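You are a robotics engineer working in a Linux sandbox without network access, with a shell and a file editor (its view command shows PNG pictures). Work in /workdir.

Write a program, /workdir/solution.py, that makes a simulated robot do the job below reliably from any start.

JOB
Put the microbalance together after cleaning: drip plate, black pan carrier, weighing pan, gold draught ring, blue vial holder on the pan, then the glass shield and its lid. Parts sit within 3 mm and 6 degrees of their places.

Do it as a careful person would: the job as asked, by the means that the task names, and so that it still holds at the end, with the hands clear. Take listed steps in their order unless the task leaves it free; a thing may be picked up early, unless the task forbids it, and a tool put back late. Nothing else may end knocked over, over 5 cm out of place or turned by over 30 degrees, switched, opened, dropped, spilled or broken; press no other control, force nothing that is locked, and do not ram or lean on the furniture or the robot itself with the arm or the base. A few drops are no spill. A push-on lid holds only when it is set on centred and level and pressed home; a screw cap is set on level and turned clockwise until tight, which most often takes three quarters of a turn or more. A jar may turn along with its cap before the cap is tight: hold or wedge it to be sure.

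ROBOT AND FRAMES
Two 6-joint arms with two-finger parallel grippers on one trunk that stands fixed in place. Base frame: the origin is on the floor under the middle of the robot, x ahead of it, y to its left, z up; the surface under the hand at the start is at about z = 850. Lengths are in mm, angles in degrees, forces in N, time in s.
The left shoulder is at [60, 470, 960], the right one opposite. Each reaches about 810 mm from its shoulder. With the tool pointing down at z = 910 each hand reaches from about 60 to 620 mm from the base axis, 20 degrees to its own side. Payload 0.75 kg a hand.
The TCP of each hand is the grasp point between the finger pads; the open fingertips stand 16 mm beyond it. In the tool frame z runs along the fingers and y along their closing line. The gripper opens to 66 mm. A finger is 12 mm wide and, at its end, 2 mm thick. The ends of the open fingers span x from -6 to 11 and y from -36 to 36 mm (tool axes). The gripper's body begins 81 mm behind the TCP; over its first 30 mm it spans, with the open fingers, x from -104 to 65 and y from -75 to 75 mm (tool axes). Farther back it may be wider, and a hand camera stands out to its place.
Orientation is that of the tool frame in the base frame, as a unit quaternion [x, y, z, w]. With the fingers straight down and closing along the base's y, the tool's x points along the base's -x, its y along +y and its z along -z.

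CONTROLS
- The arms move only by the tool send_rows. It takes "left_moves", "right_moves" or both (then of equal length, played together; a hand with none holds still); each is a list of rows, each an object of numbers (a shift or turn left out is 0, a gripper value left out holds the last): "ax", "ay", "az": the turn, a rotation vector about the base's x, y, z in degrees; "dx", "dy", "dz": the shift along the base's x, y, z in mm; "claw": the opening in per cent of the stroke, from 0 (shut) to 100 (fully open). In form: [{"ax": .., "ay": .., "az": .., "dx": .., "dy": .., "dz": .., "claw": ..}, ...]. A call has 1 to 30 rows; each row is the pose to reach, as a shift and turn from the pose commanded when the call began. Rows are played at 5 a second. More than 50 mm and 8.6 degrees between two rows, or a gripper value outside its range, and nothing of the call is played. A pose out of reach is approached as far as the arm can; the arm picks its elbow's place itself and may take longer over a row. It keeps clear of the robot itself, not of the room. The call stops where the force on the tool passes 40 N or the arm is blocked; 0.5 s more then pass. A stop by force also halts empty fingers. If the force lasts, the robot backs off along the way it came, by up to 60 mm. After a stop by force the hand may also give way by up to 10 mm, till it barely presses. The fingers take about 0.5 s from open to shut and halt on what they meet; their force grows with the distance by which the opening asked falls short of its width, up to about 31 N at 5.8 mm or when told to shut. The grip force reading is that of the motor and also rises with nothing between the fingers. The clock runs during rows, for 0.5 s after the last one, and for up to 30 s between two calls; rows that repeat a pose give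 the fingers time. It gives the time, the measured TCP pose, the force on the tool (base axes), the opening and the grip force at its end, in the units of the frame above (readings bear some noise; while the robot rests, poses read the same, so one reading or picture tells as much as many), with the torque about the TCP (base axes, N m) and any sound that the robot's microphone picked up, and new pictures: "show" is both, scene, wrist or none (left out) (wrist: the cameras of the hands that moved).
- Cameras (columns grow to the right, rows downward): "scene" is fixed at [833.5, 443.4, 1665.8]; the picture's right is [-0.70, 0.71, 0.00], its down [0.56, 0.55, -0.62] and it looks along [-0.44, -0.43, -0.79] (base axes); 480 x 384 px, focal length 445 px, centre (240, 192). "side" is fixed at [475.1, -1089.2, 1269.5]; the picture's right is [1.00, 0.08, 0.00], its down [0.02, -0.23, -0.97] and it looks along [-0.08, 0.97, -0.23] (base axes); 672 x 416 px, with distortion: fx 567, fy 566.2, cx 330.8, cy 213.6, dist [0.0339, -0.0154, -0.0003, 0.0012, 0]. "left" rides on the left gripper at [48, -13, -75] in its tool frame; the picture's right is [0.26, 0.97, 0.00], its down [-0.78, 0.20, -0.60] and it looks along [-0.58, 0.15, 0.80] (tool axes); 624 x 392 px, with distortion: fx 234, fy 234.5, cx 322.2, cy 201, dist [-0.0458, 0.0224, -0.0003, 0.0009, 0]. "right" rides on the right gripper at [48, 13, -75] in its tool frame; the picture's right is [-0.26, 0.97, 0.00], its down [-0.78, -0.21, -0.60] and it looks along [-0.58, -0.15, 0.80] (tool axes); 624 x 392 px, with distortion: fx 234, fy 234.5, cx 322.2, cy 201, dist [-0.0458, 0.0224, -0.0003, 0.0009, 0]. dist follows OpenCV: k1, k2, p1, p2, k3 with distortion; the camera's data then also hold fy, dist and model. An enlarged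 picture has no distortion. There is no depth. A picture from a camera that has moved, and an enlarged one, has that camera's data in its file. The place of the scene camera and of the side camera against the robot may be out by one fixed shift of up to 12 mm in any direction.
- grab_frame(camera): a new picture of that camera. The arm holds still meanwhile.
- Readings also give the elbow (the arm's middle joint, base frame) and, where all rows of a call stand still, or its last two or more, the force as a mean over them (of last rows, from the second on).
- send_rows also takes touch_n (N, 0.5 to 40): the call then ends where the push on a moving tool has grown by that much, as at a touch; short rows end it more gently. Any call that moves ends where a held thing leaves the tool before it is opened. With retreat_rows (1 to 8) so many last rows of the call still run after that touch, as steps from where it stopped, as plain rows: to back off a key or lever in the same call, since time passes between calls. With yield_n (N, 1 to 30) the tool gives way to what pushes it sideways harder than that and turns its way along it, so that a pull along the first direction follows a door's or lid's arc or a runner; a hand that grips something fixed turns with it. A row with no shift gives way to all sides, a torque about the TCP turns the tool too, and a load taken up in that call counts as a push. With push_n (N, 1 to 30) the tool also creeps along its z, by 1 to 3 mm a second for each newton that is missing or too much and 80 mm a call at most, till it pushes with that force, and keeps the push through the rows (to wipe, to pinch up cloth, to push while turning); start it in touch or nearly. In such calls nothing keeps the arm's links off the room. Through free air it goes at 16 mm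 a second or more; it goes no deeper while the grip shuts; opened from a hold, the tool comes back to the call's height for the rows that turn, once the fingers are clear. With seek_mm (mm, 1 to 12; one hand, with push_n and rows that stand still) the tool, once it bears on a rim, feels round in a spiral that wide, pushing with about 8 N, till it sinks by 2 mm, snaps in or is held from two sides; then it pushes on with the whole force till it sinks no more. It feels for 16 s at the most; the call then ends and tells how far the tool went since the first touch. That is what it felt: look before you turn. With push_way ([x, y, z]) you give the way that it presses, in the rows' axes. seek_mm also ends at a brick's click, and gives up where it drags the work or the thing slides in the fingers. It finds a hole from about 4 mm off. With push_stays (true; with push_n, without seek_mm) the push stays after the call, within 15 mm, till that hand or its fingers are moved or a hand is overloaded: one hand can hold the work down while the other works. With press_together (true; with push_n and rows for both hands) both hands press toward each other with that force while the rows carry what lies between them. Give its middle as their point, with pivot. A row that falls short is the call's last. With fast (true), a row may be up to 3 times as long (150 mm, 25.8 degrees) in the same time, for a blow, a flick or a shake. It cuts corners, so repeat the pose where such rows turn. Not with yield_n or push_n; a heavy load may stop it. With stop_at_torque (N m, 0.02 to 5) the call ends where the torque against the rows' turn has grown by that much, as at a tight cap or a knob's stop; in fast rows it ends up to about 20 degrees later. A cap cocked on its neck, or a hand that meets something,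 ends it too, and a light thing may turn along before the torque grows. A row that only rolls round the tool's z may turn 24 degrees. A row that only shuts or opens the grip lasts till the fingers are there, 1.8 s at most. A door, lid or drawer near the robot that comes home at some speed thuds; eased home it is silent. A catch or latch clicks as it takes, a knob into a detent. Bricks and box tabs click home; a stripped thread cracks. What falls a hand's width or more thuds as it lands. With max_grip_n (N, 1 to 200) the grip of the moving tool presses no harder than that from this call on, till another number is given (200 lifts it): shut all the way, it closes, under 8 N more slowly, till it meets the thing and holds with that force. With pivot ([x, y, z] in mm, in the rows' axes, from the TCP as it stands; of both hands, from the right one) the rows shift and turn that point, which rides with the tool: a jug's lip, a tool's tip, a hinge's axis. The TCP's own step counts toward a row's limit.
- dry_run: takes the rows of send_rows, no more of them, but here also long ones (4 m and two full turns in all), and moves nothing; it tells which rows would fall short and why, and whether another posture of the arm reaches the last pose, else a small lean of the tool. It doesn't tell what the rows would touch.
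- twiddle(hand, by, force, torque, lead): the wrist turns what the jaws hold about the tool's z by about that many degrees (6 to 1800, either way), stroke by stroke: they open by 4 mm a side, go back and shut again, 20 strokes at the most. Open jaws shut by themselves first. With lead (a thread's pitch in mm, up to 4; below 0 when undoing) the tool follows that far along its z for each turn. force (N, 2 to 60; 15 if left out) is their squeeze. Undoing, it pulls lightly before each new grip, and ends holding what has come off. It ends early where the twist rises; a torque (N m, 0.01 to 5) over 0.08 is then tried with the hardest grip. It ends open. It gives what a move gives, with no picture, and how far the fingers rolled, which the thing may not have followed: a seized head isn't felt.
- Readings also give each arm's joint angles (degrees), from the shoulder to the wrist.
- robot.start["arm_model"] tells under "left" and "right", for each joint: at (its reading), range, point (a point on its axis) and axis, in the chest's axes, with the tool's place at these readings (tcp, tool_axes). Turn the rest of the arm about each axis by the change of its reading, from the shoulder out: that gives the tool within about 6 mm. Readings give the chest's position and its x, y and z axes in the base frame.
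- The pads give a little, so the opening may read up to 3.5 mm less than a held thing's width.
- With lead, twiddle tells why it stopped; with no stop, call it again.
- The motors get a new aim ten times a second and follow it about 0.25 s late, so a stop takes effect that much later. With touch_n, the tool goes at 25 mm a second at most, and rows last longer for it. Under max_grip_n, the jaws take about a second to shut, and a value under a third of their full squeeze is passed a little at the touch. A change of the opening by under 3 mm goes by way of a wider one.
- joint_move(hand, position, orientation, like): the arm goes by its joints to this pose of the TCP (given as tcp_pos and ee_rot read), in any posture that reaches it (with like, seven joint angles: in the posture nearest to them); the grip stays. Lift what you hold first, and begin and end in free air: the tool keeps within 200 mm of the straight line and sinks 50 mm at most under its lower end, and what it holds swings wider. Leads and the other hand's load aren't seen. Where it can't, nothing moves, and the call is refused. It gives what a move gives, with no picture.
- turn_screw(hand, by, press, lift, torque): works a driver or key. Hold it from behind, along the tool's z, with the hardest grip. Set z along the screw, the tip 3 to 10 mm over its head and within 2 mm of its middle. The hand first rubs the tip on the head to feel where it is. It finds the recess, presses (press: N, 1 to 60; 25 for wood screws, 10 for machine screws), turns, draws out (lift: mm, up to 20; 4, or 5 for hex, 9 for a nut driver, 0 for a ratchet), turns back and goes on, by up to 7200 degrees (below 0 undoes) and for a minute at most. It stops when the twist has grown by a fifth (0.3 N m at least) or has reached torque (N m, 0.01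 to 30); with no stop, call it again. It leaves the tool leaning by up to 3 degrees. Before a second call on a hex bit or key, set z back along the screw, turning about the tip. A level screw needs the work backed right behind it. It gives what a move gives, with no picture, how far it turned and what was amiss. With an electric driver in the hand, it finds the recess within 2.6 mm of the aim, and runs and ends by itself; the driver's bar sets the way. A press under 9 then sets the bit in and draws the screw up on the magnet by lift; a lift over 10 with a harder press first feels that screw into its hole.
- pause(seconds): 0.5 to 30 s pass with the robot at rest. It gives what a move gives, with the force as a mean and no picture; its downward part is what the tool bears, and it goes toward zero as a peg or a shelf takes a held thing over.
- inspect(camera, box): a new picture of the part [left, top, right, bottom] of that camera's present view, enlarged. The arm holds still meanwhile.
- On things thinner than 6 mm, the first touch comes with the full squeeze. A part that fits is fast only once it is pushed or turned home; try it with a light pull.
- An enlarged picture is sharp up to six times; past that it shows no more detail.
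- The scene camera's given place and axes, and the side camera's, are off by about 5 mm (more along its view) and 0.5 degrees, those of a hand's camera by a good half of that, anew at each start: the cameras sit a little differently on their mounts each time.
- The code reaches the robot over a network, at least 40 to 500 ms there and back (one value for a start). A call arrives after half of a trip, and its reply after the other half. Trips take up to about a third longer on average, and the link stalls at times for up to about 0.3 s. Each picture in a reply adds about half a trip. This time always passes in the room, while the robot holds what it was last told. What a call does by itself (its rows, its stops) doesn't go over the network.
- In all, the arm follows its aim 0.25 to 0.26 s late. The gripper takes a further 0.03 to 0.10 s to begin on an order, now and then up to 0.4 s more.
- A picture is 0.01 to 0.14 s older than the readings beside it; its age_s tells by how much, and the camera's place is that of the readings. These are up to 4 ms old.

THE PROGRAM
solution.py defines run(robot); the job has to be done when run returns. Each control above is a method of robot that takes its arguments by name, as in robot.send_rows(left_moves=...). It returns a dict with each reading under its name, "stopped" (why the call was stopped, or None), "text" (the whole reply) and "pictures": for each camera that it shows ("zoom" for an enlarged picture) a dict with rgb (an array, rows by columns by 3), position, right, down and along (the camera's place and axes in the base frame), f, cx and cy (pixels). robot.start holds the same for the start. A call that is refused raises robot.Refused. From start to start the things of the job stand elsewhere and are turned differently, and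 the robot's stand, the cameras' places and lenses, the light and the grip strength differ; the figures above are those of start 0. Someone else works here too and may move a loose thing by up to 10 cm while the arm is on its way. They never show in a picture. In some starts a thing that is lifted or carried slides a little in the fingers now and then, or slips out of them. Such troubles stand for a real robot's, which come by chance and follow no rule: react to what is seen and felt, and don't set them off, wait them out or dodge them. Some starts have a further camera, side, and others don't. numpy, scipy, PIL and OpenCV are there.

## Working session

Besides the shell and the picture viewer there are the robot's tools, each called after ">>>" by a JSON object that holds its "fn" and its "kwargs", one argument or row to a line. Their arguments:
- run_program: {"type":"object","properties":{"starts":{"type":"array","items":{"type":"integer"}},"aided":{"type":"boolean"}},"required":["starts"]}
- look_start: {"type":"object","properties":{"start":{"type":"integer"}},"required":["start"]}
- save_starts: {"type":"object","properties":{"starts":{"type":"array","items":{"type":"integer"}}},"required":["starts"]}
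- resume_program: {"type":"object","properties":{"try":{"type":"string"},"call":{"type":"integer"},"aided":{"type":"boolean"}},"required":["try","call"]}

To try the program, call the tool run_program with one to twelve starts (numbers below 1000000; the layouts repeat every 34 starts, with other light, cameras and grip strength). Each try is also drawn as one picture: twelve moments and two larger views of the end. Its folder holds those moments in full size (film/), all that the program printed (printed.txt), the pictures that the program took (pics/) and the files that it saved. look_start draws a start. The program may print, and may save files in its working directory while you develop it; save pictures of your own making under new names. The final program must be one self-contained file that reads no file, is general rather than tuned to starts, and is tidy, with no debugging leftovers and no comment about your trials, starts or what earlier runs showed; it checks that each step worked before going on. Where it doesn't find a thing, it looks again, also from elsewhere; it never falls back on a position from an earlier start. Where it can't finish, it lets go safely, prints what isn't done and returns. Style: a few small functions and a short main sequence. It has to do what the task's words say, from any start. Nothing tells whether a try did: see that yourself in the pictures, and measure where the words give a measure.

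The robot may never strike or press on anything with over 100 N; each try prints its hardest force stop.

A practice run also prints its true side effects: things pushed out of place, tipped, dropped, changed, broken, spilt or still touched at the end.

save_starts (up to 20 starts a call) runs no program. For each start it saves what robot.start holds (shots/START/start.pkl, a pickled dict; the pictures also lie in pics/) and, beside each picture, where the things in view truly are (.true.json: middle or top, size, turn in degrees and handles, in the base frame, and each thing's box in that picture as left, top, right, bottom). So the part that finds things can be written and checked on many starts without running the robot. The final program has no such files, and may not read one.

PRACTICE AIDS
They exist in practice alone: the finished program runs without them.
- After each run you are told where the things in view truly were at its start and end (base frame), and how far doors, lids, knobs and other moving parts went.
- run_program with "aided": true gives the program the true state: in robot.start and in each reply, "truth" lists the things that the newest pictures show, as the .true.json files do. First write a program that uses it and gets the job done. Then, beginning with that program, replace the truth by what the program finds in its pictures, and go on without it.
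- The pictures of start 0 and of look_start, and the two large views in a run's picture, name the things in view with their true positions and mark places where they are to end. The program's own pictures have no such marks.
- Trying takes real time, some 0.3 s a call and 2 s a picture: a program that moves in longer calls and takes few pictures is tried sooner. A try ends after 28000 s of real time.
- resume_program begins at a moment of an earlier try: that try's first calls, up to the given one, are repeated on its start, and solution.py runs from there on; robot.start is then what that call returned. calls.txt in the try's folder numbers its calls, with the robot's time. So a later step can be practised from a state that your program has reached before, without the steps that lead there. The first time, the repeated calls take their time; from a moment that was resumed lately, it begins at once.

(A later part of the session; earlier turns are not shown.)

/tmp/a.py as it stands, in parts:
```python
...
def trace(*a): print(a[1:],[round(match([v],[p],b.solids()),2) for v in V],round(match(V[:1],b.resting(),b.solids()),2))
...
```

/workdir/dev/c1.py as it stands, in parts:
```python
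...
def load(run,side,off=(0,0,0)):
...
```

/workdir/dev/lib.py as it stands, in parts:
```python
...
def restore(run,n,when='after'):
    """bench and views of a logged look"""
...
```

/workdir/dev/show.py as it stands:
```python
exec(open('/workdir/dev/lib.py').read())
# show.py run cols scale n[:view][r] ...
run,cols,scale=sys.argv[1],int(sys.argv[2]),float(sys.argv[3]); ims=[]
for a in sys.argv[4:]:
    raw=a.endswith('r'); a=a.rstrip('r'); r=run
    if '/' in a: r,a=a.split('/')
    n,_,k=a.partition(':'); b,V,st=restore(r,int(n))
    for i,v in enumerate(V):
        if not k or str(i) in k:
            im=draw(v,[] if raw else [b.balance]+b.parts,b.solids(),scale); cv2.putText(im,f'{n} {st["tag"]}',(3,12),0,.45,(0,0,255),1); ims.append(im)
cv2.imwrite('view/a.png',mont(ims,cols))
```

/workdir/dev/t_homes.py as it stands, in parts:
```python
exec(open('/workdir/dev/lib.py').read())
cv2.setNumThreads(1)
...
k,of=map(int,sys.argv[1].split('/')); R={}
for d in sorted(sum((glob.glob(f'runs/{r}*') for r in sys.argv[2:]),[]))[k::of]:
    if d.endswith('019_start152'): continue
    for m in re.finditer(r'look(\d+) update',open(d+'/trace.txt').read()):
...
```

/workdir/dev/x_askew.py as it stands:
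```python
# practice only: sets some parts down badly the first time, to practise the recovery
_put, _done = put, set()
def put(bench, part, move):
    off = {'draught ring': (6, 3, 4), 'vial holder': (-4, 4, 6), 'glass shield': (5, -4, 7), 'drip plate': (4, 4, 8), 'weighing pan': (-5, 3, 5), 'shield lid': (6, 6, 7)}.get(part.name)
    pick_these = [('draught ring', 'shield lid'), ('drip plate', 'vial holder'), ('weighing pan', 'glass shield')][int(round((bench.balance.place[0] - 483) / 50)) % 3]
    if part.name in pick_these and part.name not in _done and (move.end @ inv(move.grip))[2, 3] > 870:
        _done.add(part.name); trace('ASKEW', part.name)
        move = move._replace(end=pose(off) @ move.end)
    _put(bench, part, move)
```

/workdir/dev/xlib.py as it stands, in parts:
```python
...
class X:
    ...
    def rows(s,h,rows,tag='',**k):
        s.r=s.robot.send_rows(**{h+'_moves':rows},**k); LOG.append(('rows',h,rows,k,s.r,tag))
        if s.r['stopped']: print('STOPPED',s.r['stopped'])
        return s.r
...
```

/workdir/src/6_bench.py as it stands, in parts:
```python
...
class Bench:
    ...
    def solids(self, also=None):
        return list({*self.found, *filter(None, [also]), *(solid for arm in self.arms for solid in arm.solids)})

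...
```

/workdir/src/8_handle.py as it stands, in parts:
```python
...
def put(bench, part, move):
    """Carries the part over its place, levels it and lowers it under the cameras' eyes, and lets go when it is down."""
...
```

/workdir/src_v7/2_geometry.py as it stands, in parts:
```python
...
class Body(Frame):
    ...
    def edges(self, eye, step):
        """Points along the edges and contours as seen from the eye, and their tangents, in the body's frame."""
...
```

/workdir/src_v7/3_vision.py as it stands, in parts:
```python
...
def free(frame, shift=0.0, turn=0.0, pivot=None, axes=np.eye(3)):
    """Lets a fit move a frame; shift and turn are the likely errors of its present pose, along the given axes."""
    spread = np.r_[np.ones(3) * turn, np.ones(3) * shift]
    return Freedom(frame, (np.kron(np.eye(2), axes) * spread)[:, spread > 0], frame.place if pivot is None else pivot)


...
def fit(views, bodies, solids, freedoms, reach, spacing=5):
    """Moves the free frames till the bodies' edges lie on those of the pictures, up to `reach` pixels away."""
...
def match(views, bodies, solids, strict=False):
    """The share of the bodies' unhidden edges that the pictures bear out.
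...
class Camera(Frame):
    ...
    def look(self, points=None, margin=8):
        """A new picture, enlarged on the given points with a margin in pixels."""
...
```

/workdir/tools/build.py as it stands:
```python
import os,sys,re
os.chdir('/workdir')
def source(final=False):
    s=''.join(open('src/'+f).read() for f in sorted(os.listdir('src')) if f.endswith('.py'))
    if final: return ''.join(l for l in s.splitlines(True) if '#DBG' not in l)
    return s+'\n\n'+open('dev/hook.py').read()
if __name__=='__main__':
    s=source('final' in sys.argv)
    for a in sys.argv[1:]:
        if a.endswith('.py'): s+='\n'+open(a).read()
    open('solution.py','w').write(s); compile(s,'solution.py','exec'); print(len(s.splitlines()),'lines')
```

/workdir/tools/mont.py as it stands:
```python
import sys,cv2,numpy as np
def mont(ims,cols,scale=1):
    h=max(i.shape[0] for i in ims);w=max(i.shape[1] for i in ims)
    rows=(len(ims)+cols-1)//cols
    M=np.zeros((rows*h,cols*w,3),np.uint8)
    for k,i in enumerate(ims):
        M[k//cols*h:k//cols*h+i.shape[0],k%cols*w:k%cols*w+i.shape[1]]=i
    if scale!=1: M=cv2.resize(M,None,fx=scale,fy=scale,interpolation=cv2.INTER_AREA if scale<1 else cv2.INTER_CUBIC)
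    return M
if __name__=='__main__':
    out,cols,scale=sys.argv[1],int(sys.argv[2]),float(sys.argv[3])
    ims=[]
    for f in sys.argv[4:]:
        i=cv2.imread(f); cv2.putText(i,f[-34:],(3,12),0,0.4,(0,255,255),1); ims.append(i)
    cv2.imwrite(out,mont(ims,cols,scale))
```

>>> {"fn": "run_program", "kwargs": {
  "starts": [1,4,0,13,6,16],
  "aided": true
}}

```text
start 1: the program ran to its end; ended at 1336 s after 662 calls; force stops 0; side effects: none; picture: runs/021_start1/film.png
truly, at the start (base frame, mm): drip plate middle [435.0, -129.0, 857.0], turned 79.0 degrees; pan carrier middle [255.0, 350.0, 862.0], turned -29.0 degrees; weighing pan middle [376.0, -14.0, 857.0], turned -69.0 degrees; draught ring middle [481.0, 17.0, 873.0], turned 167.0 degrees; vial holder middle [296.0, 41.0, 870.0], turned -16.0 degrees; glass shield middle [287.0, 248.0, 900.0], turned 78.0 degrees; shield lid middle [509.0, 317.0, 866.0], turned 106.0 degrees; microbalance middle [455.0, 140.0, 893.0], turned -90.0 degrees; top drawer middle [419.0, -325.0, 736.0], slid to 0.0 (shut 0.0, open 475.0)
truly, at the end (base frame, mm): drip plate middle [483.0, 140.0, 909.0], turned 137.0 degrees; pan carrier middle [483.0, 140.0, 930.0], turned -35.0 degrees; weighing pan middle [483.0, 140.0, 944.0], turned -117.0 degrees; draught ring middle [483.0, 140.0, 928.0], turned 135.0 degrees; vial holder middle [483.0, 140.0, 965.0], turned -3.0 degrees; glass shield middle [483.0, 140.0, 952.0], turned 90.0 degrees; shield lid middle [484.0, 140.0, 1011.0], turned 121.0 degrees; vortex mixer key middle [659.0, -435.0, 876.0], slid to -0.0 (shut 0.0, open 2.0); microbalance middle [455.0, 140.0, 893.0], turned -90.0 degrees; vortex cup middle [730.0, -435.0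, 955.0], slid to -0.0 (shut 0.0, open 3.0)
truly, parts that move: top drawer slides from 0 (shut) to 475 (open) mm: 0 at the start, 0 to 0 on the way, 0 at the end; vortex cup slides from 0 (shut) to 3 (open) mm: -0 at the start, -0 to -0 on the way, -0 at the end; vortex mixer key slides from 0 (shut) to 2 (open) mm: -0 at the start, -0 to -0 on the way, -0 at the end; second drawer slides from 0 (shut) to 475 (open) mm: 0 at the start, 0 to 0 on the way, 0 at the end; tare key slides from 0 (shut) to 2 (open) mm: -0 at the start, -0 to -0 on the way, -0 at the end; scale power key slides from 0 (shut) to 2 (open) mm: -0 at the start, -0 to -0 on the way, -0 at the end; cell light button slides from 0 (shut) to 2 (open) mm: -0 at the start, -0 to -0 on the way, -0 at the end
the fingers do not get round the draught ring
the draught ring does not sit right
the draught ring is not where it was
the shield lid does not sit right
The balance is put together.
calls 662 pics 320 real 2314 cpu 318

start 4: the program ran to its end; ended at 855 s after 441 calls; force stops 0; side effects: none; picture: runs/021_start4/film.png
truly, at the start (base frame, mm): drip plate middle [554.0, -104.0, 857.0], turned -87.0 degrees; pan carrier middle [367.0, 40.0, 862.0], turned 137.0 degrees; weighing pan middle [287.0, 195.0, 857.0], turned -133.0 degrees; draught ring middle [367.0, -78.0, 873.0], turned -16.0 degrees; vial holder middle [329.0, -157.0, 870.0], turned 149.0 degrees; glass shield middle [395.0, 200.0, 900.0], turned -175.0 degrees; shield lid middle [540.0, 304.0, 866.0], turned -152.0 degrees; microbalance middle [505.0, 40.0, 893.0], turned -90.0 degrees; cell light button middle [608.0, -160.0, 1140.0], slid to -0.0 (shut 0.0, open 2.0)
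truly, at the end (base frame, mm): drip plate middle [533.0, 40.0, 909.0], turned -56.0 degrees; pan carrier middle [533.0, 40.0, 930.0], turned 122.0 degrees; weighing pan middle [534.0, 40.0, 944.0], turned -164.0 degrees; draught ring middle [533.0, 40.0, 928.0], turned -1.0 degrees; vial holder middle [535.0, 39.0, 965.0], turned 157.0 degrees; glass shield middle [534.0, 40.0, 952.0], turned 165.0 degrees; shield lid middle [534.0, 41.0, 1011.0], turned 146.0 degrees
truly, parts that move: cell light button slides from 0 (shut) to 2 (open) mm: -0 at the start, -0 to -0 on the way, -0 at the end; scale power key slides from 0 (shut) to 2 (open) mm: -0 at the start, -0 to -0 on the way, -0 at the end; top drawer slides from 0 (shut) to 475 (open) mm: 0 at the start, 0 to 0 on the way, 0 at the end; vortex cup slides from 0 (shut) to 3 (open) mm: -0 at the start, -0 to -0 on the way, -0 at the end; tare key slides from 0 (shut) to 2 (open) mm: -0 at the start, -0 to -0 on the way, -0 at the end; second drawer slides from 0 (shut) to 475 (open) mm: 0 at the start, 0 to 0 on the way, 0 at the end
the drip plate does not go home
The balance is put together.
calls 441 pics 203 real 1610 cpu 141

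start 0: the program ran to its end; ended at 1249 s after 571 calls; force stops 0; side effects: none; picture: runs/021_start0/film.png
truly, at the start (base frame, mm): drip plate middle [595.0, -114.0, 857.0], turned -144.0 degrees; pan carrier middle [322.0, 300.0, 862.0], turned 116.0 degrees; weighing pan middle [360.0, -23.0, 857.0], turned 88.0 degrees; draught ring middle [404.0, -178.0, 873.0], turned 69.0 degrees; vial holder middle [356.0, 50.0, 870.0], turned 85.0 degrees; glass shield middle [431.0, 239.0, 900.0], turned 111.0 degrees; shield lid middle [583.0, 318.0, 866.0], turned -129.0 degrees; microbalance middle [555.0, 90.0, 893.0], turned -90.0 degrees; cell light button middle [658.0, -110.0, 1140.0], slid to -0.0 (shut 0.0, open 2.0)
truly, at the end (base frame, mm): drip plate middle [583.0, 90.0, 909.0], turned -125.0 degrees; pan carrier middle [583.0, 90.0, 930.0], turned 85.0 degrees; weighing pan middle [584.0, 90.0, 944.0], turned 147.0 degrees; draught ring middle [583.0, 90.0, 928.0], turned 115.0 degrees; vial holder middle [585.0, 90.0, 965.0], turned 128.0 degrees; glass shield middle [584.0, 90.0, 952.0], turned 97.0 degrees; shield lid middle [584.0, 90.0, 1011.0], turned -175.0 degrees; top drawer middle [519.0, -375.0, 736.0], slid to 0.0 (shut 0.0, open 475.0)
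truly, parts that move: cell light button slides from 0 (shut) to 2 (open) mm: -0 at the start, -0 to -0 on the way, -0 at the end; top drawer slides from 0 (shut) to 475 (open) mm: 0 at the start, 0 to 0 on the way, 0 at the end; tare key slides from 0 (shut) to 2 (open) mm: -0 at the start, -0 to -0 on the way, -0 at the end; scale power key slides from 0 (shut) to 2 (open) mm: -0 at the start, -0 to -0 on the way, -0 at the end; second drawer slides from 0 (shut) to 475 (open) mm: 0 at the start, 0 to 0 on the way, 0 at the end
the drip plate is not where it was
the weighing pan does not sit right
the glass shield does not go home
The balance is put together.
calls 571 pics 259 real 2217 cpu 277

start 13: the program ran to its end; ended at 1444 s after 746 calls; force stops 0; side effects: none; picture: runs/021_start13/film.png
truly, at the start (base frame, mm): drip plate middle [515.0, -154.0, 857.0], turned 18.0 degrees; pan carrier middle [399.0, -177.0, 862.0], turned -92.0 degrees; weighing pan middle [258.0, -150.0, 857.0], turned 101.0 degrees; draught ring middle [408.0, -87.0, 873.0], turned -73.0 degrees; vial holder middle [263.0, 199.0, 870.0], turned -68.0 degrees; glass shield middle [273.0, 2.0, 900.0], turned 73.0 degrees; shield lid middle [437.0, 235.0, 866.0], turned -143.0 degrees; microbalance middle [455.0, 40.0, 893.0], turned -90.0 degrees; cell light button middle [558.0, -160.0, 1140.0], slid to -0.0 (shut 0.0, open 2.0)
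truly, at the end (base frame, mm): drip plate middle [484.0, 40.0, 909.0], turned 34.0 degrees; pan carrier middle [484.0, 40.0, 930.0], turned -39.0 degrees; weighing pan middle [484.0, 40.0, 944.0], turned 123.0 degrees; draught ring middle [483.0, 40.0, 928.0], turned -118.0 degrees; vial holder middle [484.0, 41.0, 965.0], turned -72.0 degrees; glass shield middle [484.0, 41.0, 952.0], turned 87.0 degrees; shield lid middle [484.0, 41.0, 1011.0], turned 178.0 degrees
truly, parts that move: cell light button slides from 0 (shut) to 2 (open) mm: -0 at the start, -0 to -0 on the way, -0 at the end; top drawer slides from 0 (shut) to 475 (open) mm: 0 at the start, 0 to 0 on the way, 0 at the end; tare key slides from 0 (shut) to 2 (open) mm: -0 at the start, -0 to -0 on the way, -0 at the end; scale power key slides from 0 (shut) to 2 (open) mm: -0 at the start, -0 to -0 on the way, -0 at the end; second drawer slides from 0 (shut) to 475 (open) mm: 0 at the start, 0 to 0 on the way, 0 at the end
the drip plate does not sit right
the right hand does not come to its goal
the shield lid does not sit right
the shield lid is not where it was
The balance is put together.
calls 746 pics 344 real 2576 cpu 513

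start 6: the program ran to its end; ended at 860 s after 543 calls; force stops 0; side effects: none; picture: runs/021_start6/film.png
truly, at the start (base frame, mm): drip plate middle [545.0, -98.0, 857.0], turned 94.0 degrees; pan carrier middle [356.0, 115.0, 862.0], turned 71.0 degrees; weighing pan middle [328.0, 27.0, 857.0], turned 126.0 degrees; draught ring middle [436.0, -33.0, 873.0], turned -160.0 degrees; vial holder middle [405.0, -125.0, 870.0], turned 95.0 degrees; glass shield middle [363.0, 294.0, 900.0], turned -2.0 degrees; shield lid middle [504.0, 303.0, 866.0], turned -124.0 degrees; microbalance middle [505.0, 90.0, 893.0], turned -90.0 degrees
truly, at the end (base frame, mm): drip plate middle [533.0, 90.0, 909.0], turned 143.0 degrees; pan carrier middle [533.0, 90.0, 930.0], turned 71.0 degrees; weighing pan middle [533.0, 89.0, 944.0], turned 122.0 degrees; draught ring middle [533.0, 90.0, 928.0], turned -175.0 degrees; vial holder middle [534.0, 89.0, 965.0], turned 108.0 degrees; glass shield middle [534.0, 89.0, 952.0], turned 0.0 degrees; shield lid middle [533.0, 89.0, 1011.0], turned -170.0 degrees; top drawer middle [469.0, -375.0, 736.0], slid to 0.0 (shut 0.0, open 475.0)
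truly, parts that move: top drawer slides from 0 (shut) to 475 (open) mm: 0 at the start, 0 to 0 on the way, 0 at the end; tare key slides from 0 (shut) to 2 (open) mm: -0 at the start, -0 to -0 on the way, -0 at the end; scale power key slides from 0 (shut) to 2 (open) mm: -0 at the start, -0 to -0 on the way, -0 at the end; second drawer slides from 0 (shut) to 475 (open) mm: 0 at the start, 0 to 0 on the way, 0 at the end
the drip plate does not go home
stopped in row 9 (right hand): the held thing left the tool; the commanded pose is now the measured one
stopped in row 8 (left hand): the held thing left the tool; the commanded pose is now the measured one
the fingers do not get round the vial holder
The balance is put together.
calls 543 pics 252 real 1686 cpu 178

start 16: the program ran to its end; ended at 966 s after 585 calls; force stops 1, the hardest at 40 N; side effects: none; picture: runs/021_start16/film.png
truly, at the start (base frame, mm): drip plate middle [560.0, -28.0, 857.0], turned 48.0 degrees; pan carrier middle [418.0, 236.0, 862.0], turned -100.0 degrees; weighing pan middle [398.0, 112.0, 857.0], turned -3.0 degrees; draught ring middle [444.0, -19.0, 873.0], turned -173.0 degrees; vial holder middle [316.0, -61.0, 870.0], turned 28.0 degrees; glass shield middle [394.0, 368.0, 900.0], turned 97.0 degrees; shield lid middle [538.0, 313.0, 866.0], turned 36.0 degrees; microbalance middle [555.0, 140.0, 893.0], turned -90.0 degrees; cell light button middle [658.0, -60.0, 1140.0], slid to -0.0 (shut 0.0, open 2.0)
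truly, at the end (base frame, mm): drip plate middle [583.0, 140.0, 909.0], turned 46.0 degrees; pan carrier middle [583.0, 140.0, 930.0], turned 141.0 degrees; weighing pan middle [583.0, 140.0, 944.0], turned 17.0 degrees; draught ring middle [584.0, 140.0, 928.0], turned -158.0 degrees; vial holder middle [584.0, 140.0, 965.0], turned 58.0 degrees; glass shield middle [583.0, 140.0, 952.0], turned 94.0 degrees; shield lid middle [583.0, 140.0, 1011.0], turned 8.0 degrees; top drawer middle [519.0, -325.0, 736.0], slid to 0.0 (shut 0.0, open 475.0)
truly, parts that move: cell light button slides from 0 (shut) to 2 (open) mm: -0 at the start, -0 to -0 on the way, -0 at the end; top drawer slides from 0 (shut) to 475 (open) mm: 0 at the start, 0 to 0 on the way, 0 at the end; tare key slides from 0 (shut) to 2 (open) mm: -0 at the start, -0 to -0 on the way, -0 at the end; scale power key slides from 0 (shut) to 2 (open) mm: -0 at the start, -0 to -0 on the way, -0 at the end; second drawer slides from 0 (shut) to 475 (open) mm: 0 at the start, 0 to 0 on the way, 0 at the end
stopped in row 9 (left hand): the force on the tool passed its limit at 40 N (the readings are from after the stop); the commanded pose is now the measured one
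the weighing pan does not sit right
the glass shield does not go home
The balance is put together.
calls 585 pics 272 real 1861 cpu 187
```

```bash
cd /workdir && export OMP_NUM_THREADS=1 && rm -rf src_v7 && cp -r src src_v7; python dev/digest.py 021 13 | cut -c1-620; python dev/digest.py 021 1 | grep "<<" | cut -c1-620;  python dev/digest.py 021 6 16 | grep "<<" | cut -c1-620
```

```text
== 021_start13
 <<15 found glass shield True [264.3 0.7 852.2] 0 -31 TRUE [[273.0, 2.0, 900.0], 0]>> <<15 found vial holder True [254.4 198.3 852.8] 1 -56 TRUE [[263.0, 199.0, 870.0], 0]>> <<15 found weighing pan True [ 249.4 -151.2 865.6] 179 174 TRUE [[258.0, -150.0, 857.0], 0]>>
[15] plate R30 c2 sight_hand2.53 P3.49x21 s1 P4.55 s3 G2.2 L5.64x16(-0.2,-2.2,113 l2 t31 ERR3.0) s5 L6.63x16(0.4,-0.1,69 l0 t31 ERR3.1) s5 L7.58x17(-7.6,-13.9,46 l11 t36 ERR15.3) R8.44x6 => False [-1. -3.2 1.7] 0.3 <<53 TROUBLE the drip plate does not sit right>>
[63] plate L20 RELAY c15 sight_hand10.57 P11.63 s1 P12.60 s3 G1.9 L13.63(-170.9,56.8,133 l2 t20 ERR3.4) s3 L14.64(-173.4,61.9,10 l0 t20 ERR3.1) s4 L15.64(-171.8,59.7,3 l1 t23 ERR3.3)
[103] plate L20 c0 P17.65 s1 P18.62 s3 G1.1 L19.58(2.5,7.6,108 l2 t22) s5 L20.59(0.3,0.4,67 l1 t22) s4 L21.63(0.1,-0.2,53 l1 t22) R22.65 => True [ 0.1 -0.2 -0. ] 0.3
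[147] carrier R40 c6 P24.63x4 s1 P25.70 s5 G37.3 L26.45x12(-1.5,5.4,116 l3 t41) s4 L27.48x10(-0.4,-1.5,94 l0 t41) s6 L28.51x10(0.5,0.0,68 l1 t41) R29.52 => True [-0.7 -1.4 1. ] 0.4
[196] pan R135 LAY FROM179 c86 P31.55 s1 P32.51 s4 G48.3 s5 <<215 MOVED weighing pan [237.0, -166.0, 881.0] [235.0, -168.0, 875.0] 92>> <<227 found weighing pan True [ 218.1 -170.7 875.2] 90 2 TRUE [[234.0, -169.0, 875.0], 90]>>
[227] pan R45 RELAY FROM90 c26 P34.50x21 s1 P35.57 s4 G48.9 L36.60(-228.5,-224.7,28 l3 t44 ERR2.4) s3 L37.55(-239.8,-216.3,9 l1 t44 ERR2.2) s4 L38.54(-239.0,-213.5,3 l2 t46 ERR2.1)
[269] pan L30 c1 P40.61 s1 P41.62 s5 G48.9 L42.54(-4.2,0.2,121 l4 t32) s4 L43.59(-0.1,0.9,96 l0 t32) s3 L44.60(0.3,-0.6,87 l1 t33) R45.62 => True [ 0.3 -0.5 0.6] 0.5
[314] ring R35 c3 P47.62 s1 P48.68 s6 G61.6 <<328 ASKEW draught ring>> L49.68(6.3,-1.7,136 l0 t35) s9 L50.66x5(-0.7,-2.7,74 l19 t53) s12 <<356 TROUBLE the right hand does not come to its goal>> s3 <<361 MOVED draught ring [409.0, -88.0, 891.0] [407.0, -87.0, 885.0] 22>> s2 <<364 MOVED draught ring [409.0, -88.0, 882.0] [412.0, -79.0, 873.0] 0>> <<375 found draught ring True [403.1 -76.4 850. ] 0 0 TRUE [[411.0, -78.0, 873.0], 0]>> <<375 found weighing pan True [479.4 41.4 939.2] 11 -2 TRUE [[489.0, 40.0, 947.0], 11]>>
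[375] pan L30 RELAY FROM11 c18 P52.56 s1 P53.59 s4 G48.3 L54.60(-237.5,-215.6,31 l2 t29 ERR3.2) s4 L55.58(-240.4,-214.8,9 l0 t29 ERR2.8) s4 L56.59(-239.6,-216.0,3 l0 t30 ERR2.4) <<417 found weighing pan True [ 234.7 -175.9 850. ] 0 0 TRUE [[245.0, -174.0, 857.0], 0]>>
[417] pan L30 c1 P58.67 s1 P59.62 s5 G48.3 L60.55(-2.1,1.2,113 l4 t32) s3 L61.58(-0.3,0.6,97 l1 t32) s3 L62.59(0.4,-0.1,87 l2 t32) R63.61 => True [ 0.4 -0.2 0.6] 0.5
[461] ring R40 c6 P65.59 s1 P66.69 s5 G62.1 L67.65(1.1,-6.4,128 l2 t40) s7 L68.71(1.3,-2.6,67 l2 t40) s6 L69.71(-0.6,-0.2,55 l0 t41) R70.71 => True [-0.7 -0.4 0.1] 0.4
[512] holder L20 c0 P72.70 s1 P73.72 s5 G18.1 L74.54(1.3,-2.7,137 l2 t20) s3 L75.54(-0.2,-0.0,107 l0 t20) s2 L76.57(0.0,0.1,95 l0 t20) R77.67 => True [0.1 0.1 0.6] 0.3
[554] shield L30 c1 P79.82 s1 P80.81 s5 G3.0 L81.75(-5.7,3.7,127 l3 t32) s7 L82.74(-0.8,-0.1,66 l1 t32) s4 L83.77(0.2,-0.3,52 l0 t32) R84.78 => True [ 0.2 -0.4 0.2] 0.4
[602] lid L30 c2 P86.76 s1 P87.81 s4 G23.0 <<613 ASKEW shield lid>> L88.63(7.1,7.9,185 l1 t31) s2 L89.64(6.6,6.1,166 l0 t31) s4 L90.66(6.4,5.9,152 l1 t31) R91.69 => False [6. 6.7 4.5] 8.8 <<635 TROUBLE the shield lid does not sit right>>
[644] lid L35 RELAY FROM9 c22 P93.68 s1 P94.75 s7 G23.0 L95.68(-213.7,-139.9,33 l1 t34 ERR1.7) s3 L96.70(-214.9,-140.3,10 l1 t34 ERR2.0) s4 L97.71(-214.5,-140.6,2 l0 t35 ERR2.6)
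[688] lid L35 c3 <<690 MOVED shield lid [270.0, -99.0, 866.0] [298.0, -155.0, 866.0] 0>> P99.18x21 <<692 TROUBLE the shield lid is not where it was>> <<702 found shield lid True [ 288.7 -155.1 851.5] 1 -5 TRUE [[298.0, -155.0, 866.0], 0]>>
[702] lid L30 c4 sight_hand101.66 P102.70 s1 P103.74 s5 G23.2 L104.62(-1.7,-1.0,178 l1 t31) s2 L105.65(-0.6,-0.2,158 l1 t31) s3 L106.68(0.4,0.3,146 l1 t31) R107.75 => True [0.5 0.3 0.2] 0.4
[153] ring L50 c14 P24.64 s1 P25.71 s8 <<166 TROUBLE the fingers do not get round the draught ring>> <<176 found draught ring True [478.2 15.2 850. ] 0 0 TRUE [[481.0, 18.0, 873.0], 0]>>
[176] ring L20 c5 P27.59 s1 P28.69 s6 G61.9 <<189 ASKEW draught ring>> L29.60(4.5,2.3,127 l1 t21) s5 L30.66(4.4,1.6,98 l4 t29) s14 L31.70x16(6.7,5.6,62 l3 t33) <<218 BLOCKED [0.7 2.6 3.2]>> s1 L32.72x16(5.2,7.2,70 l4 t32) s5 L33.72x16(7.1,3.3,60 l0 t33) <<230 BLOCKED [1.1 0.3 2. ]>> s1 L34.72(6.5,4.1,72 l2 t33) s6 L35.72x16(7.0,3.3,60 l0 t35) R36.72 => False [4. 2.3 3.5] 6.3 <<248 TROUBLE the draught ring does not sit right>>
[257] ring L30 RELAY FROM6 c19 P38.59 s1 P39.66 s5 G61.9 L40.72(-133.1,-185.3,25 l2 t30) s3 L41.74(-133.1,-186.9,10 l1 t30) s3 L42.74(-133.1,-188.3,0 l0 t30) <<297 found weighing pan True [487.5 141.3 938.3] 16 30 TRUE [[493.0, 146.0, 946.0], 16]>>
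[382] ring L30 c1 <<384 MOVED draught ring [350.0, -47.0, 873.0] [355.0, 29.0, 873.0] 0>> P57.16x21 <<385 TROUBLE the draught ring is not where it was>> <<395 found draught ring True [351.9 26.3 850. ] 0 0 TRUE [[355.0, 29.0, 873.0], 0]>>
[538] lid L20 c0 P81.68 s1 P82.73 s4 G22.8 <<549 ASKEW shield lid>> L83.63(3.5,4.0,185 l1 t20) s2 L84.64(6.0,7.1,165 l1 t20) s6 L85.67(6.3,6.3,152 l0 t20) R86.68 => False [5.8 6.6 4.7] 9.4 <<573 TROUBLE the shield lid does not sit right>>
[106] carrier L30 c2 <<108 MOVED glass shield [394.0, 368.0, 900.0] [377.0, 302.0, 905.0] 7>> P17.79 s1 <<111 STOPPED stopped in row 9 (left hand): the force on the tool passed its limit at 40 N (the readings are from af>> <<111 TROUBLE stopped in row 9 (left hand): the force on the tool passed its limit at 40 N (the readings are from af>> <<112 MOVED glass shield [379.0, 302.0, 906.0] [382.0, 298.0, 900.0] 0>>
[168] pan L30 c2 P26.63 s1 P27.65 s5 G48.3 <<181 ASKEW weighing pan>> L28.58(-6.7,3.4,128 l2 t32) s4 L29.60(-4.4,2.8,104 l0 t32) s6 L30.56(-4.0,2.2,90 l4 t29) R31.64 => False [-3.7 2. 2.6] 11.6 <<206 TROUBLE the weighing pan does not sit right>>
[399] shield L30 c1 P60.77 s1 P61.80 s5 G3.1 <<411 ASKEW glass shield>> L62.75(1.1,1.8,127 l2 t32) s5 L63.76(5.7,-4.4,74 l1 t32) s5 L64.76(6.6,-4.9,67 l1 t32) <<432 BLOCKED [ 1.6 -0.9 7.7]>> s1 L65.76(6.4,-3.6,76 l1 t32) s8 L66.75(6.6,-4.7,67 l1 t32) <<447 BLOCKED [ 1.6 -0.7 8.1]>> s1 L67.76(5.5,-4.2,75 l1 t32) s5 L68.76(6.2,-4.9,67 l1 t32) <<459 BLOCKED [ 1.2 -0.9 8.1]>> s1 L69.75(3.7,-4.0,69 l1 t32) s6 L70.76(6.5,-4.3,67 l2 t33) <<472 BLOCKED [ 1.5 -0.3 8.3]>> s1 <<473 TROUBLE the glass shield does not go home>> s4 <<490 found glass shield True [378.9 293.8 850. ] 0 0 TRUE [[378.0, 294.0, 900.0], 0]>>
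[490] shield L30 c1 P72.77 s1 P73.79 s5 <<501 MOVED glass shield [378.0, 294.0, 900.0] [375.0, 293.0, 900.0] 1>> G3.1 L74.74(-0.4,0.6,127 l0 t30) s6 L75.73(-1.2,-0.5,67 l2 t30) s8 L76.77(0.1,-0.0,52 l0 t30) R77.79 => True [0.1 0.1 0.1] 0.0
[14] plate R50 c11 sight_hand2.53 P3.56 s1 P4.62 s3 G2.0 <<26 ASKEW drip plate>> L5.63(-1.9,-3.7,112 l1 t50) s5 L6.62(3.6,3.7,76 l0 t49) s7 L7.61(4.1,4.5,62 l2 t49) <<48 BLOCKED [0.1 0.5 2.3]>> s1 L8.60(3.7,5.6,77 l1 t48) s6 L9.60(5.7,3.7,63 l4 t48) <<61 BLOCKED [ 1.7 -0.3 2.8]>> s1 L10.62(4.9,4.6,75 l2 t47) s6 L11.61(4.3,5.1,62 l4 t48) <<74 BLOCKED [0.3 1.1 2.4]>> s1 L12.62(2.8,5.5,67 l1 t48) s6 L13.61(3.7,2.7,62 l2 t48) <<87 BLOCKED [-0.3 -1.3 2.1]>> s1 <<88 TROUBLE the drip plate does not go home>> s5 <<106 found drip plate True [ 541.3 -104.7 850. ] 0 0 TRUE [[544.0, -99.0, 857.0], 0]>>
[106] plate R20 RELAY c15 P15.46x21 s1 P16.52 s4 G2.0 <<119 STOPPED stopped in row 9 (right hand): the held thing left the tool; the commanded pose is now the measured on>> <<119 TROUBLE stopped in row 9 (right hand): the held thing left the tool; the commanded pose is now the measured on>> <<130 found drip plate True [526.9 -82. 850. ] 0 0 TRUE [[530.0, -76.0, 857.0], 0]>>
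[258] pan L20 c0 P39.56 s1 P40.61 s4 G49.0 <<269 STOPPED stopped in row 8 (left hand): the held thing left the tool; the commanded pose is now the measured one>> <<269 TROUBLE stopped in row 8 (left hand): the held thing left the tool; the commanded pose is now the measured one>> <<280 found weighing pan True [323.8 21.1 850. ] 0 0 TRUE [[327.0, 27.0, 857.0], 0]>>
[378] holder L35 c3 P56.61 s1 P57.64 s8 <<392 TROUBLE the fingers do not get round the vial holder>>
[402] holder L40 c4 P59.60 s1 P60.61 s4 G18.4 <<414 ASKEW vial holder>> L61.56(-2.1,6.2,129 l0 t40) s5 L62.57(-4.4,4.2,113 l1 t40) s4 L63.65(-2.9,4.2,102 l0 t40) R64.68x2 => True [ 0.8 -1. 0.5] 0.4
```

```bash
cd /workdir && export OMP_NUM_THREADS=1; head -75 runs/021_start13/trace.txt | cut -c1-130 | awk '/search/{c=0} {c++} c<=6 || /found|look/' ; sed -n '/^\[106\] plan/,/^\[112\]/p' runs/021_start16/trace.txt | cut -c1-200; sed -n '105,113p' runs/021_start16/calls.txt | cut -c1-200; python dev/show.py 021_start16 2 1 17 18:1
```

```text
[0] travel left 0 0 26
[2]       joints [0 0 0 0 0 0] [0.05, -0.22, 0.4, 0.11, -0.07, 0.17]
[2]     left [-1.6  0.6 -1.2]
[2] travel right 0 0 26
[5]       joints [0 0 0 0 0 0] [-0.05, -0.01, 0.08, -0.0, 0.25, 0.11]
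[5]     left [-0.2  1.3 -0.4]
[15]   search glass shield
[15]     guess [263.   2. 850.] 0 0 0 True 0.48
[15]     guess [ 229. -142.  850.] 0 0 0 True 0.1
[15]     guess [ 513. -154.  850.] 0 0 0 True 0.13
[15]     guess [535. -60. 850.] 0 0 0 True 0.13
[15]     guess [281. 212. 850.] 0 0 0 True 0.11
[15] found glass shield True [264.3   0.7 852.2] 0 -31 TRUE [[273.0, 2.0, 900.0], 0]
[15]   search shield lid
[15]     guess [429. 236. 850.] 0 0 0 True 0.45
[15]     guess [191. -74. 850.] 0 0 0 True 0.16
[15]     guess [ 521. -150.  850.] 0 0 0 True 0.21
[15]     guess [ 531. -150.  850.] 0 0 0 True 0.17
[15]     guess [425. 218. 850.] 0 0 0 True 0.32
[15]   search draught ring
[15]     guess [399. -88. 850.] 0 0 0 True 0.66
[15]   search vial holder
[15]     guess [255. 200. 850.] 0 0 0 True 0.43
[15]     guess [ 383. -198.  850.] 0 0 0 True 0.13
[15]     guess [ 401. -166.  850.] 0 0 0 True 0.12
[15]     guess [ 387. -132.  850.] 0 0 0 True 0.02
[15]     guess [ 403. -172.  850.] 0 0 0 True 0.09
[15] found vial holder True [254.4 198.3 852.8] 1 -56 TRUE [[263.0, 199.0, 870.0], 0]
[15]   search drip plate
[15]     guess [ 507. -154.  850.] 0 0 0 True 0.65
[15]   search pan carrier
[15]     guess [ 391. -178.  850.] 0 0 0 True 0.61
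[15]   search weighing pan
[15]     guess [ 249. -150.  850.] 0 0 0 True 0.44
[15]     guess [481. 148. 850.] 0 0 0 True 0.0
[15]     guess [219. -78. 850.] 0 0 0 True 0.03
[15]     guess [ 371. -118.  850.] 0 0 0 True -0.24
[15]     guess [215. -96. 850.] 0 0 0 True 0.1
[106] plan pan carrier left cost 1.9 to [584. 140. 918.] 0 -140 tilt 30 from [418.5 235.6 850. ] 0 180 [-40.8  21.1 107.3  31.3  33.2 -68.3] [-31.5  45.8  53.4  -1.6  51.3  -4.9]
[107] travel left 0 0 26
[108] MOVED glass shield [394.0, 368.0, 900.0] [377.0, 302.0, 905.0] 7
[109]       joints [ 0  1  1  1 -1 -1] [0.18, 3.53, 1.39, -1.65, 0.82, -2.47]
[109]     left [-10.7   9.2 -36.8]
[110]     guess [0. 0. 0.] 0.79
[110] look17 sight_part carrier:0.79 bias [-2.8 -5.4 -0.4] [-0.5 -1.7  5.5]
[110]   shift [ -5.6   9.8 -54.2] 7.0
[111] STOPPED stopped in row 9 (left hand): the force on the tool passed its limit at 40 N (the readings are from after the stop); the commanded pose is now the measured one
[111] TROUBLE stopped in row 9 (left hand): the force on the tool passed its limit at 40 N (the readings are from after the stop); the commanded pose is now the measured one
[111] travel left 0 0 26
[112] MOVED glass shield [379.0, 302.0, 906.0] [382.0, 298.0, 900.0] 0
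105 196.9 s inspect
106 197.1 s inspect
107 199.8 s send_rows
108 207.4 s send_rows
109 208.3 s send_rows
110 208.5 s inspect
111 211.3 s send_rows
112 213.1 s joint_move
113 219.8 s send_rows
```

View /workdir/view/a.png

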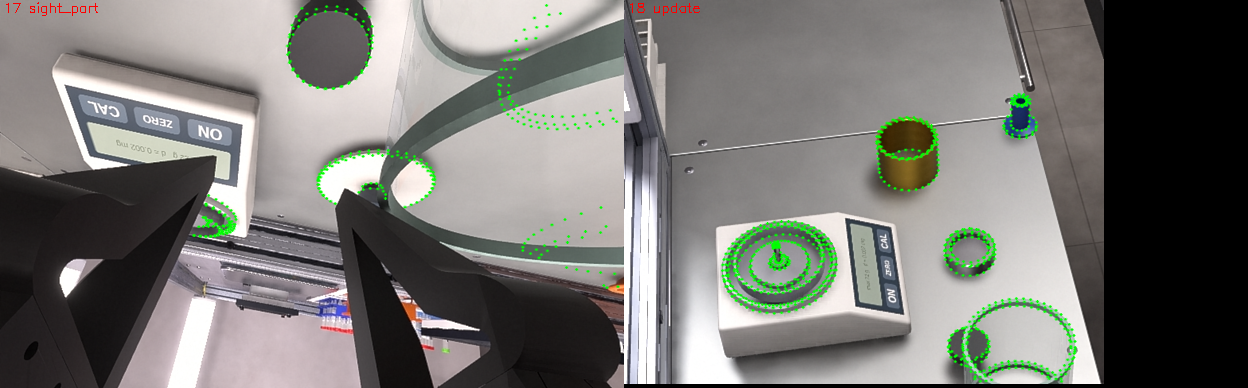

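```bash
cd /workdir && python - <<'EOF'
import glob,re,pickle,numpy as np
np.set_printoptions(suppress=True,precision=0,linewidth=200)
for d in sorted(glob.glob('runs/01[236789]_*')+glob.glob('runs/02*')):
    try: rows={c:(kw,r) for c,kw,r in pickle.load(open(d+'/rows.pkl','rb'))}
    except Exception: continue
    tgt=side=None; held=False
    for l in open(d+'/trace.txt'):
        m=re.match(r'\[(\d+)\] plan (\w+ \w+) (\w+)',l)
        if m: tgt,side,c0=m.group(2),m.group(3),int(m.group(1)); held=False
        if '] grip' in l: held=True
        m=re.match(r'\[(\d+)\] MOVED (\w+ \w+) \[(.*?)\] \[(.*?)\] (\d+)',l)
        if m and not held:
            a,b=(np.array(eval(m.group(i))) for i in (3,4)); c=int(m.group(1))
            if np.linalg.norm(a-b)<30 or c not in rows: continue
            p=[np.array(rows[k][1][side+'_tcp_pos']) for k in (max(x for x in rows if x<c),c)]
            print(d[5:],c-c0,m.group(2).split()[1],'(target)' if tgt==m.group(2) else 'OTHER than '+tgt,'by',round(np.linalg.norm(a-b)),'hand-thing before',p[0]-a,'after',p[1]-a,len(list(rows[c][0].values())[0]))
EOF
```

```text
012_start1 2 holder (target) by 100 hand-thing before [  3. 427. 204.] after [-3. -5. 61.] 28
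012_start11 4 plate (target) by 56 hand-thing before [-38. -38. 194.] after [ 36. -28.  42.] 17
012_start16 2 shield OTHER than pan carrier by 52 hand-thing before [-214.  307.  169.] after [  13. -128.   16.] 30
012_start8 3 holder (target) by 75 hand-thing before [-58. 382. 354.] after [-22.  -8.  69.] 29
013_start12 5 plate (target) by 77 hand-thing before [-69.  67. 172.] after [-40. -18.  50.] 18
013_start19 2 ring (target) by 71 hand-thing before [-32. 437. 197.] after [-4.  4. 68.] 26
013_start20 3 pan (target) by 56 hand-thing before [-10.   0. 142.] after [-8. -2. 48.] 8
013_start24 4 plate (target) by 76 hand-thing before [-73.  68. 173.] after [-39. -14.  51.] 18
013_start25 3 ring (target) by 45 hand-thing before [14. 22. 86.] after [12. 21. 65.] 4
013_start30 4 pan (target) by 62 hand-thing before [-34.  51. 187.] after [-8. -0. 53.] 17
016_start0 4 plate (target) by 42 hand-thing before [-87. -56. 171.] after [-36.  18.  48.] 16
016_start22 2 plate (target) by 66 hand-thing before [-264. -311.  211.] after [-26.  23.  41.] 25
017_start44 3 ring (target) by 74 hand-thing before [-1. 10. 86.] after [-2. 10. 64.] 4
017_start46 2 carrier (target) by 82 hand-thing before [-118.  502.  209.] after [-4. -2. 60.] 30
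017_start55 2 carrier (target) by 56 hand-thing before [-80. 506. 208.] after [ 0. 19. 42.] 30
017_start56 3 pan (target) by 90 hand-thing before [ -5. -12. 125.] after [ -4. -12.  49.] 7
018_start107 2 carrier (target) by 69 hand-thing before [  6. 306. 207.] after [ 2.  9. 54.] 21
018_start122 2 shield OTHER than draught ring by 69 hand-thing before [-240.  389.  170.] after [ -66. -156.   60.] 30
018_start131 4 plate (target) by 66 hand-thing before [-27.  47. 190.] after [-32.  -7.  45.] 14
019_start149 2 carrier (target) by 66 hand-thing before [-102. -292.  207.] after [ 4. -6. 54.] 23
019_start155 2 shield (target) by 81 hand-thing before [-62. 114. 168.] after [-29. -37.  96.] 13
020_start155 2 ring (target) by 76 hand-thing before [-35. 437. 195.] after [-2.  6. 68.] 26
021_start0 4 plate (target) by 82 hand-thing before [-85. -56. 170.] after [-37.  16.  47.] 17
021_start1 2 ring (target) by 76 hand-thing before [-51. 517. 196.] after [-2.  8. 59.] 29
021_start13 2 lid (target) by 63 hand-thing before [ 27. 567. 203.] after [-4.  6. 59.] 30
021_start16 2 shield OTHER than pan carrier by 68 hand-thing before [-215.  307.  169.] after [  24. -136.   53.] 30
```

```bash
cd /workdir && export OMP_NUM_THREADS=1 && cat > dev/t_near.py <<'EOF'
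exec(open('/workdir/dev/lib.py').read())
cv2.setNumThreads(1)
import re
k,of=map(int,sys.argv[1].split('/')); R=[]
for d in sorted(sum((glob.glob(f'runs/{r}*') for r in sys.argv[2:]),[]))[k::of]:
    if d.endswith('019_start152'): continue
    for m in re.finditer(r'look(\d+) (sight_part|sight_hand)',open(d+'/trace.txt').read()):
        b,V,st=restore(os.path.basename(d),int(m.group(1))); tgt=None
        if m.group(2)=='sight_part':
            a=st['before']['args']; tgt=a[1]
            if a[2]<2 or np.allclose(st['before']['frames'][a[0]+'.tool'][0],st['frames'][a[0]+'.tool'][0]): continue
        tb=st['truth']['microbalance']['centre']; S=b.solids()
        for p in b.parts:
            if p.home or p.name==tgt or p not in b.found: continue
            n=len(V[0].edges(p,S,4).points)
            if n<10: continue
            err=norm(p.middle-b.balance.place-st['truth'][p.name]['centre']+np.array([tb[0]+28,tb[1],850]))
            m0=match(V,[p],S); T=p.T; fit(V,[p],S,[free(p,4)],16); m1=match(V,[p],S); p.put(T)
            R.append((m1,m0,n,err,d[5:],m.group(1),m.group(2),p.name))
pickle.dump(R,open(f'/tmp/near{k}.pkl','wb'))
EOF
time (python dev/t_near.py 0/2 012_start16 018 019 020 021 & python dev/t_near.py 1/2 012_start16 018 019 020 021; wait); python - <<'EOF'
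import pickle,numpy as np
R=sum((pickle.load(open(f'/tmp/near{k}.pkl','rb')) for k in (0,1)),[])
print(len(R))
for r in sorted(R):
    if r[3]>15 or (r[0]<.3 and r[2]>35): print('MOVED' if r[3]>15 else '     ','%.2f %.2f n%d err %.0f'%r[:4],*r[4:])
EOF
```

```text
451
MOVED 0.00 0.00 n108 err 68 018_start122 24 sight_part glass shield
MOVED 0.01 0.00 n157 err 52 012_start16 17 sight_part glass shield
MOVED 0.04 0.02 n187 err 68 021_start16 17 sight_part glass shield
      0.15 0.15 n79 err 1 021_start0 2 sight_hand shield lid
MOVED 0.19 0.06 n53 err 182 019_start137 24 sight_part shield lid
real	0m19.247s
user	0m33.245s
sys	0m1.339s
```

```bash
cd /workdir && export OMP_NUM_THREADS=1 && awk '/search weighing pan/{f=1} f{print} /look1 /{exit}' runs/021_start13/trace.txt | cut -c1-260; python dev/show.py 021_start13 2 1 1:0 1:1 1:4 1:5
```

```text
[15]   search weighing pan
[15]     guess [ 249. -150.  850.] 0 0 0 True 0.44
[15]     guess [481. 148. 850.] 0 0 0 True 0.0
[15]     guess [219. -78. 850.] 0 0 0 True 0.03
[15]     guess [ 371. -118.  850.] 0 0 0 True -0.24
[15]     guess [215. -96. 850.] 0 0 0 True 0.1
[15]     guess [409. -40. 850.] 0 0 0 True -0.21
[15]     guess [ 249. -150.  865.] 180 0 0.12 False 0.47
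[15]     guess [ 249. -152.  850.] 0 0 0.12 False 0.46
[15]     guess [ 241.7 -193.4  875. ] 90 80 0.12 False 0.11
[15]     guess [ 248.3 -152.6  875. ] 90 -100 0.12 False 0.16
[15]     guess [ 270.7 -125.2  875. ] 90 -140 0.12 False 0.2
[15]     guess [ 244.3 -185.4  875. ] 90 100 0.12 False 0.11
[15]     guess [ 373. -118.  865.] 180 0 0.12 False -0.13
[15]     guess [ 257. -142.  865.] 180 0 0.12 False 0.47
[15]     guess [ 268.8 -125.5  875. ] 90 -120 0.12 False 0.21
[15]     guess [ 266.3 -126.6  875. ] 90 -100 0.12 False 0.14
[15]     guess [ 243.7 -187.4  875. ] 90 80 0.12 False 0.11
[15]     guess [ 245.7 -175.4  875. ] 90 80 0.12 False 0.22
[15]     guess [ 241.7 -172.6  875. ] 90 -80 0.12 False 0.12
[15] found weighing pan True [ 249.4 -151.2  865.6] 179 174 TRUE [[258.0, -150.0, 857.0], 0]
[15] look1 update balance:0.53,0.54,0.54,0.00,0.54,0.55,0.58,0.58 shield:0.72,0.71,0.71,0.72,0.62,0.64,0.68,0.73 lid:0.00,0.08,0.26,0.27,0.55,0.57,0.57,0.56 ring:0.54,0.59,0.61,0.00,0.71,0.73,0.69,0.00 holder:0.00,0.00,0.67,0.67,0.52,0.54,0.56,0.58 plate:0.68,
```

View /workdir/view/a.png

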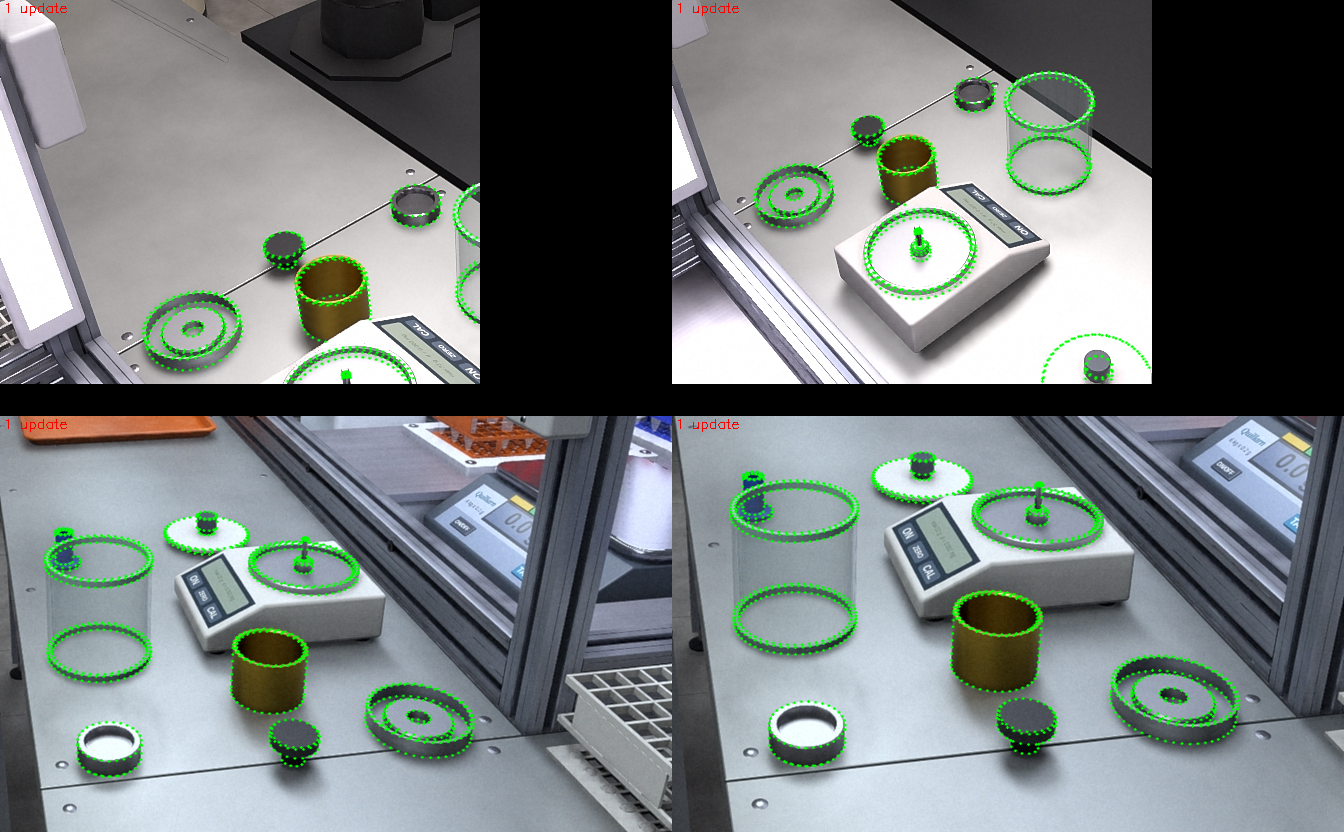

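```bash
cd /workdir && python - <<'EOF'
import pickle,numpy as np
R=sum((pickle.load(open(f'/tmp/near{k}.pkl','rb')) for k in (0,1)),[])
R=[r for r in R if r[6]=='sight_part' and r[3]<15]
print(len(R))
for r in sorted(R,key=lambda r:r[1])[:22]: print('%.2f %.2f n%d err %.0f'%r[:4],*r[4:])
EOF
python dev/digest.py 018 019 2>/dev/null >/dev/null; for r in 018 020 021; do grep -h -A3 "\] travel" runs/${r}_*/trace.txt | grep "  left \[" | sed 's/.*\[\(.*\)\]/\1/' ; done | python -c "
import sys,numpy as np
a=np.array([[float(x) for x in l.split()] for l in sys.stdin]); n=np.linalg.norm(a,axis=1); print(len(n),np.percentile(n,[50,90,99]),np.sort(n)[-12:].round(1), np.sort(a[:,2])[:8])"
```

```text
259
0.72 0.07 n95 err 2 021_start13 17 sight_part shield lid
0.27 0.24 n11 err 0 018_start113 3 sight_part vial holder
0.34 0.27 n44 err 1 021_start13 65 sight_part shield lid
0.51 0.31 n39 err 1 021_start6 3 sight_part weighing pan
0.29 0.33 n15 err 1 019_start137 10 sight_part draught ring
0.36 0.33 n36 err 0 018_start110 10 sight_part vial holder
0.42 0.34 n38 err 2 018_start125 48 sight_part shield lid
0.39 0.37 n63 err 2 021_start13 47 sight_part shield lid
0.52 0.38 n15 err 4 021_start13 17 sight_part weighing pan
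0.46 0.39 n11 err 2 019_start146 3 sight_part glass shield
0.46 0.41 n121 err 3 019_start63 24 sight_part shield lid
0.48 0.41 n153 err 1 021_start13 31 sight_part draught ring
0.61 0.43 n28 err 1 018_start119 10 sight_part pan carrier
0.52 0.44 n131 err 2 019_start146 17 sight_part vial holder
0.60 0.44 n12 err 2 019_start44 17 sight_part draught ring
0.51 0.44 n122 err 2 018_start125 21 sight_part shield lid
0.54 0.45 n26 err 1 019_start146 17 sight_part draught ring
0.46 0.46 n152 err 2 019_start146 10 sight_part glass shield
0.46 0.46 n56 err 2 019_start63 10 sight_part draught ring
0.50 0.46 n74 err 1 012_start16 3 sight_part weighing pan
0.49 0.46 n123 err 1 020_start152 3 sight_part weighing pan
0.53 0.47 n86 err 2 019_start44 10 sight_part vial holder
748 [3.16622794 5.62170956 9.22988358] [ 8.8  8.9  8.9  9.   9.4  9.4  9.8 10.2 10.6 11.  11.2 39.4] [-36.8 -10.2  -9.9  -9.8  -9.8  -9.8  -9.2  -8.7]
```

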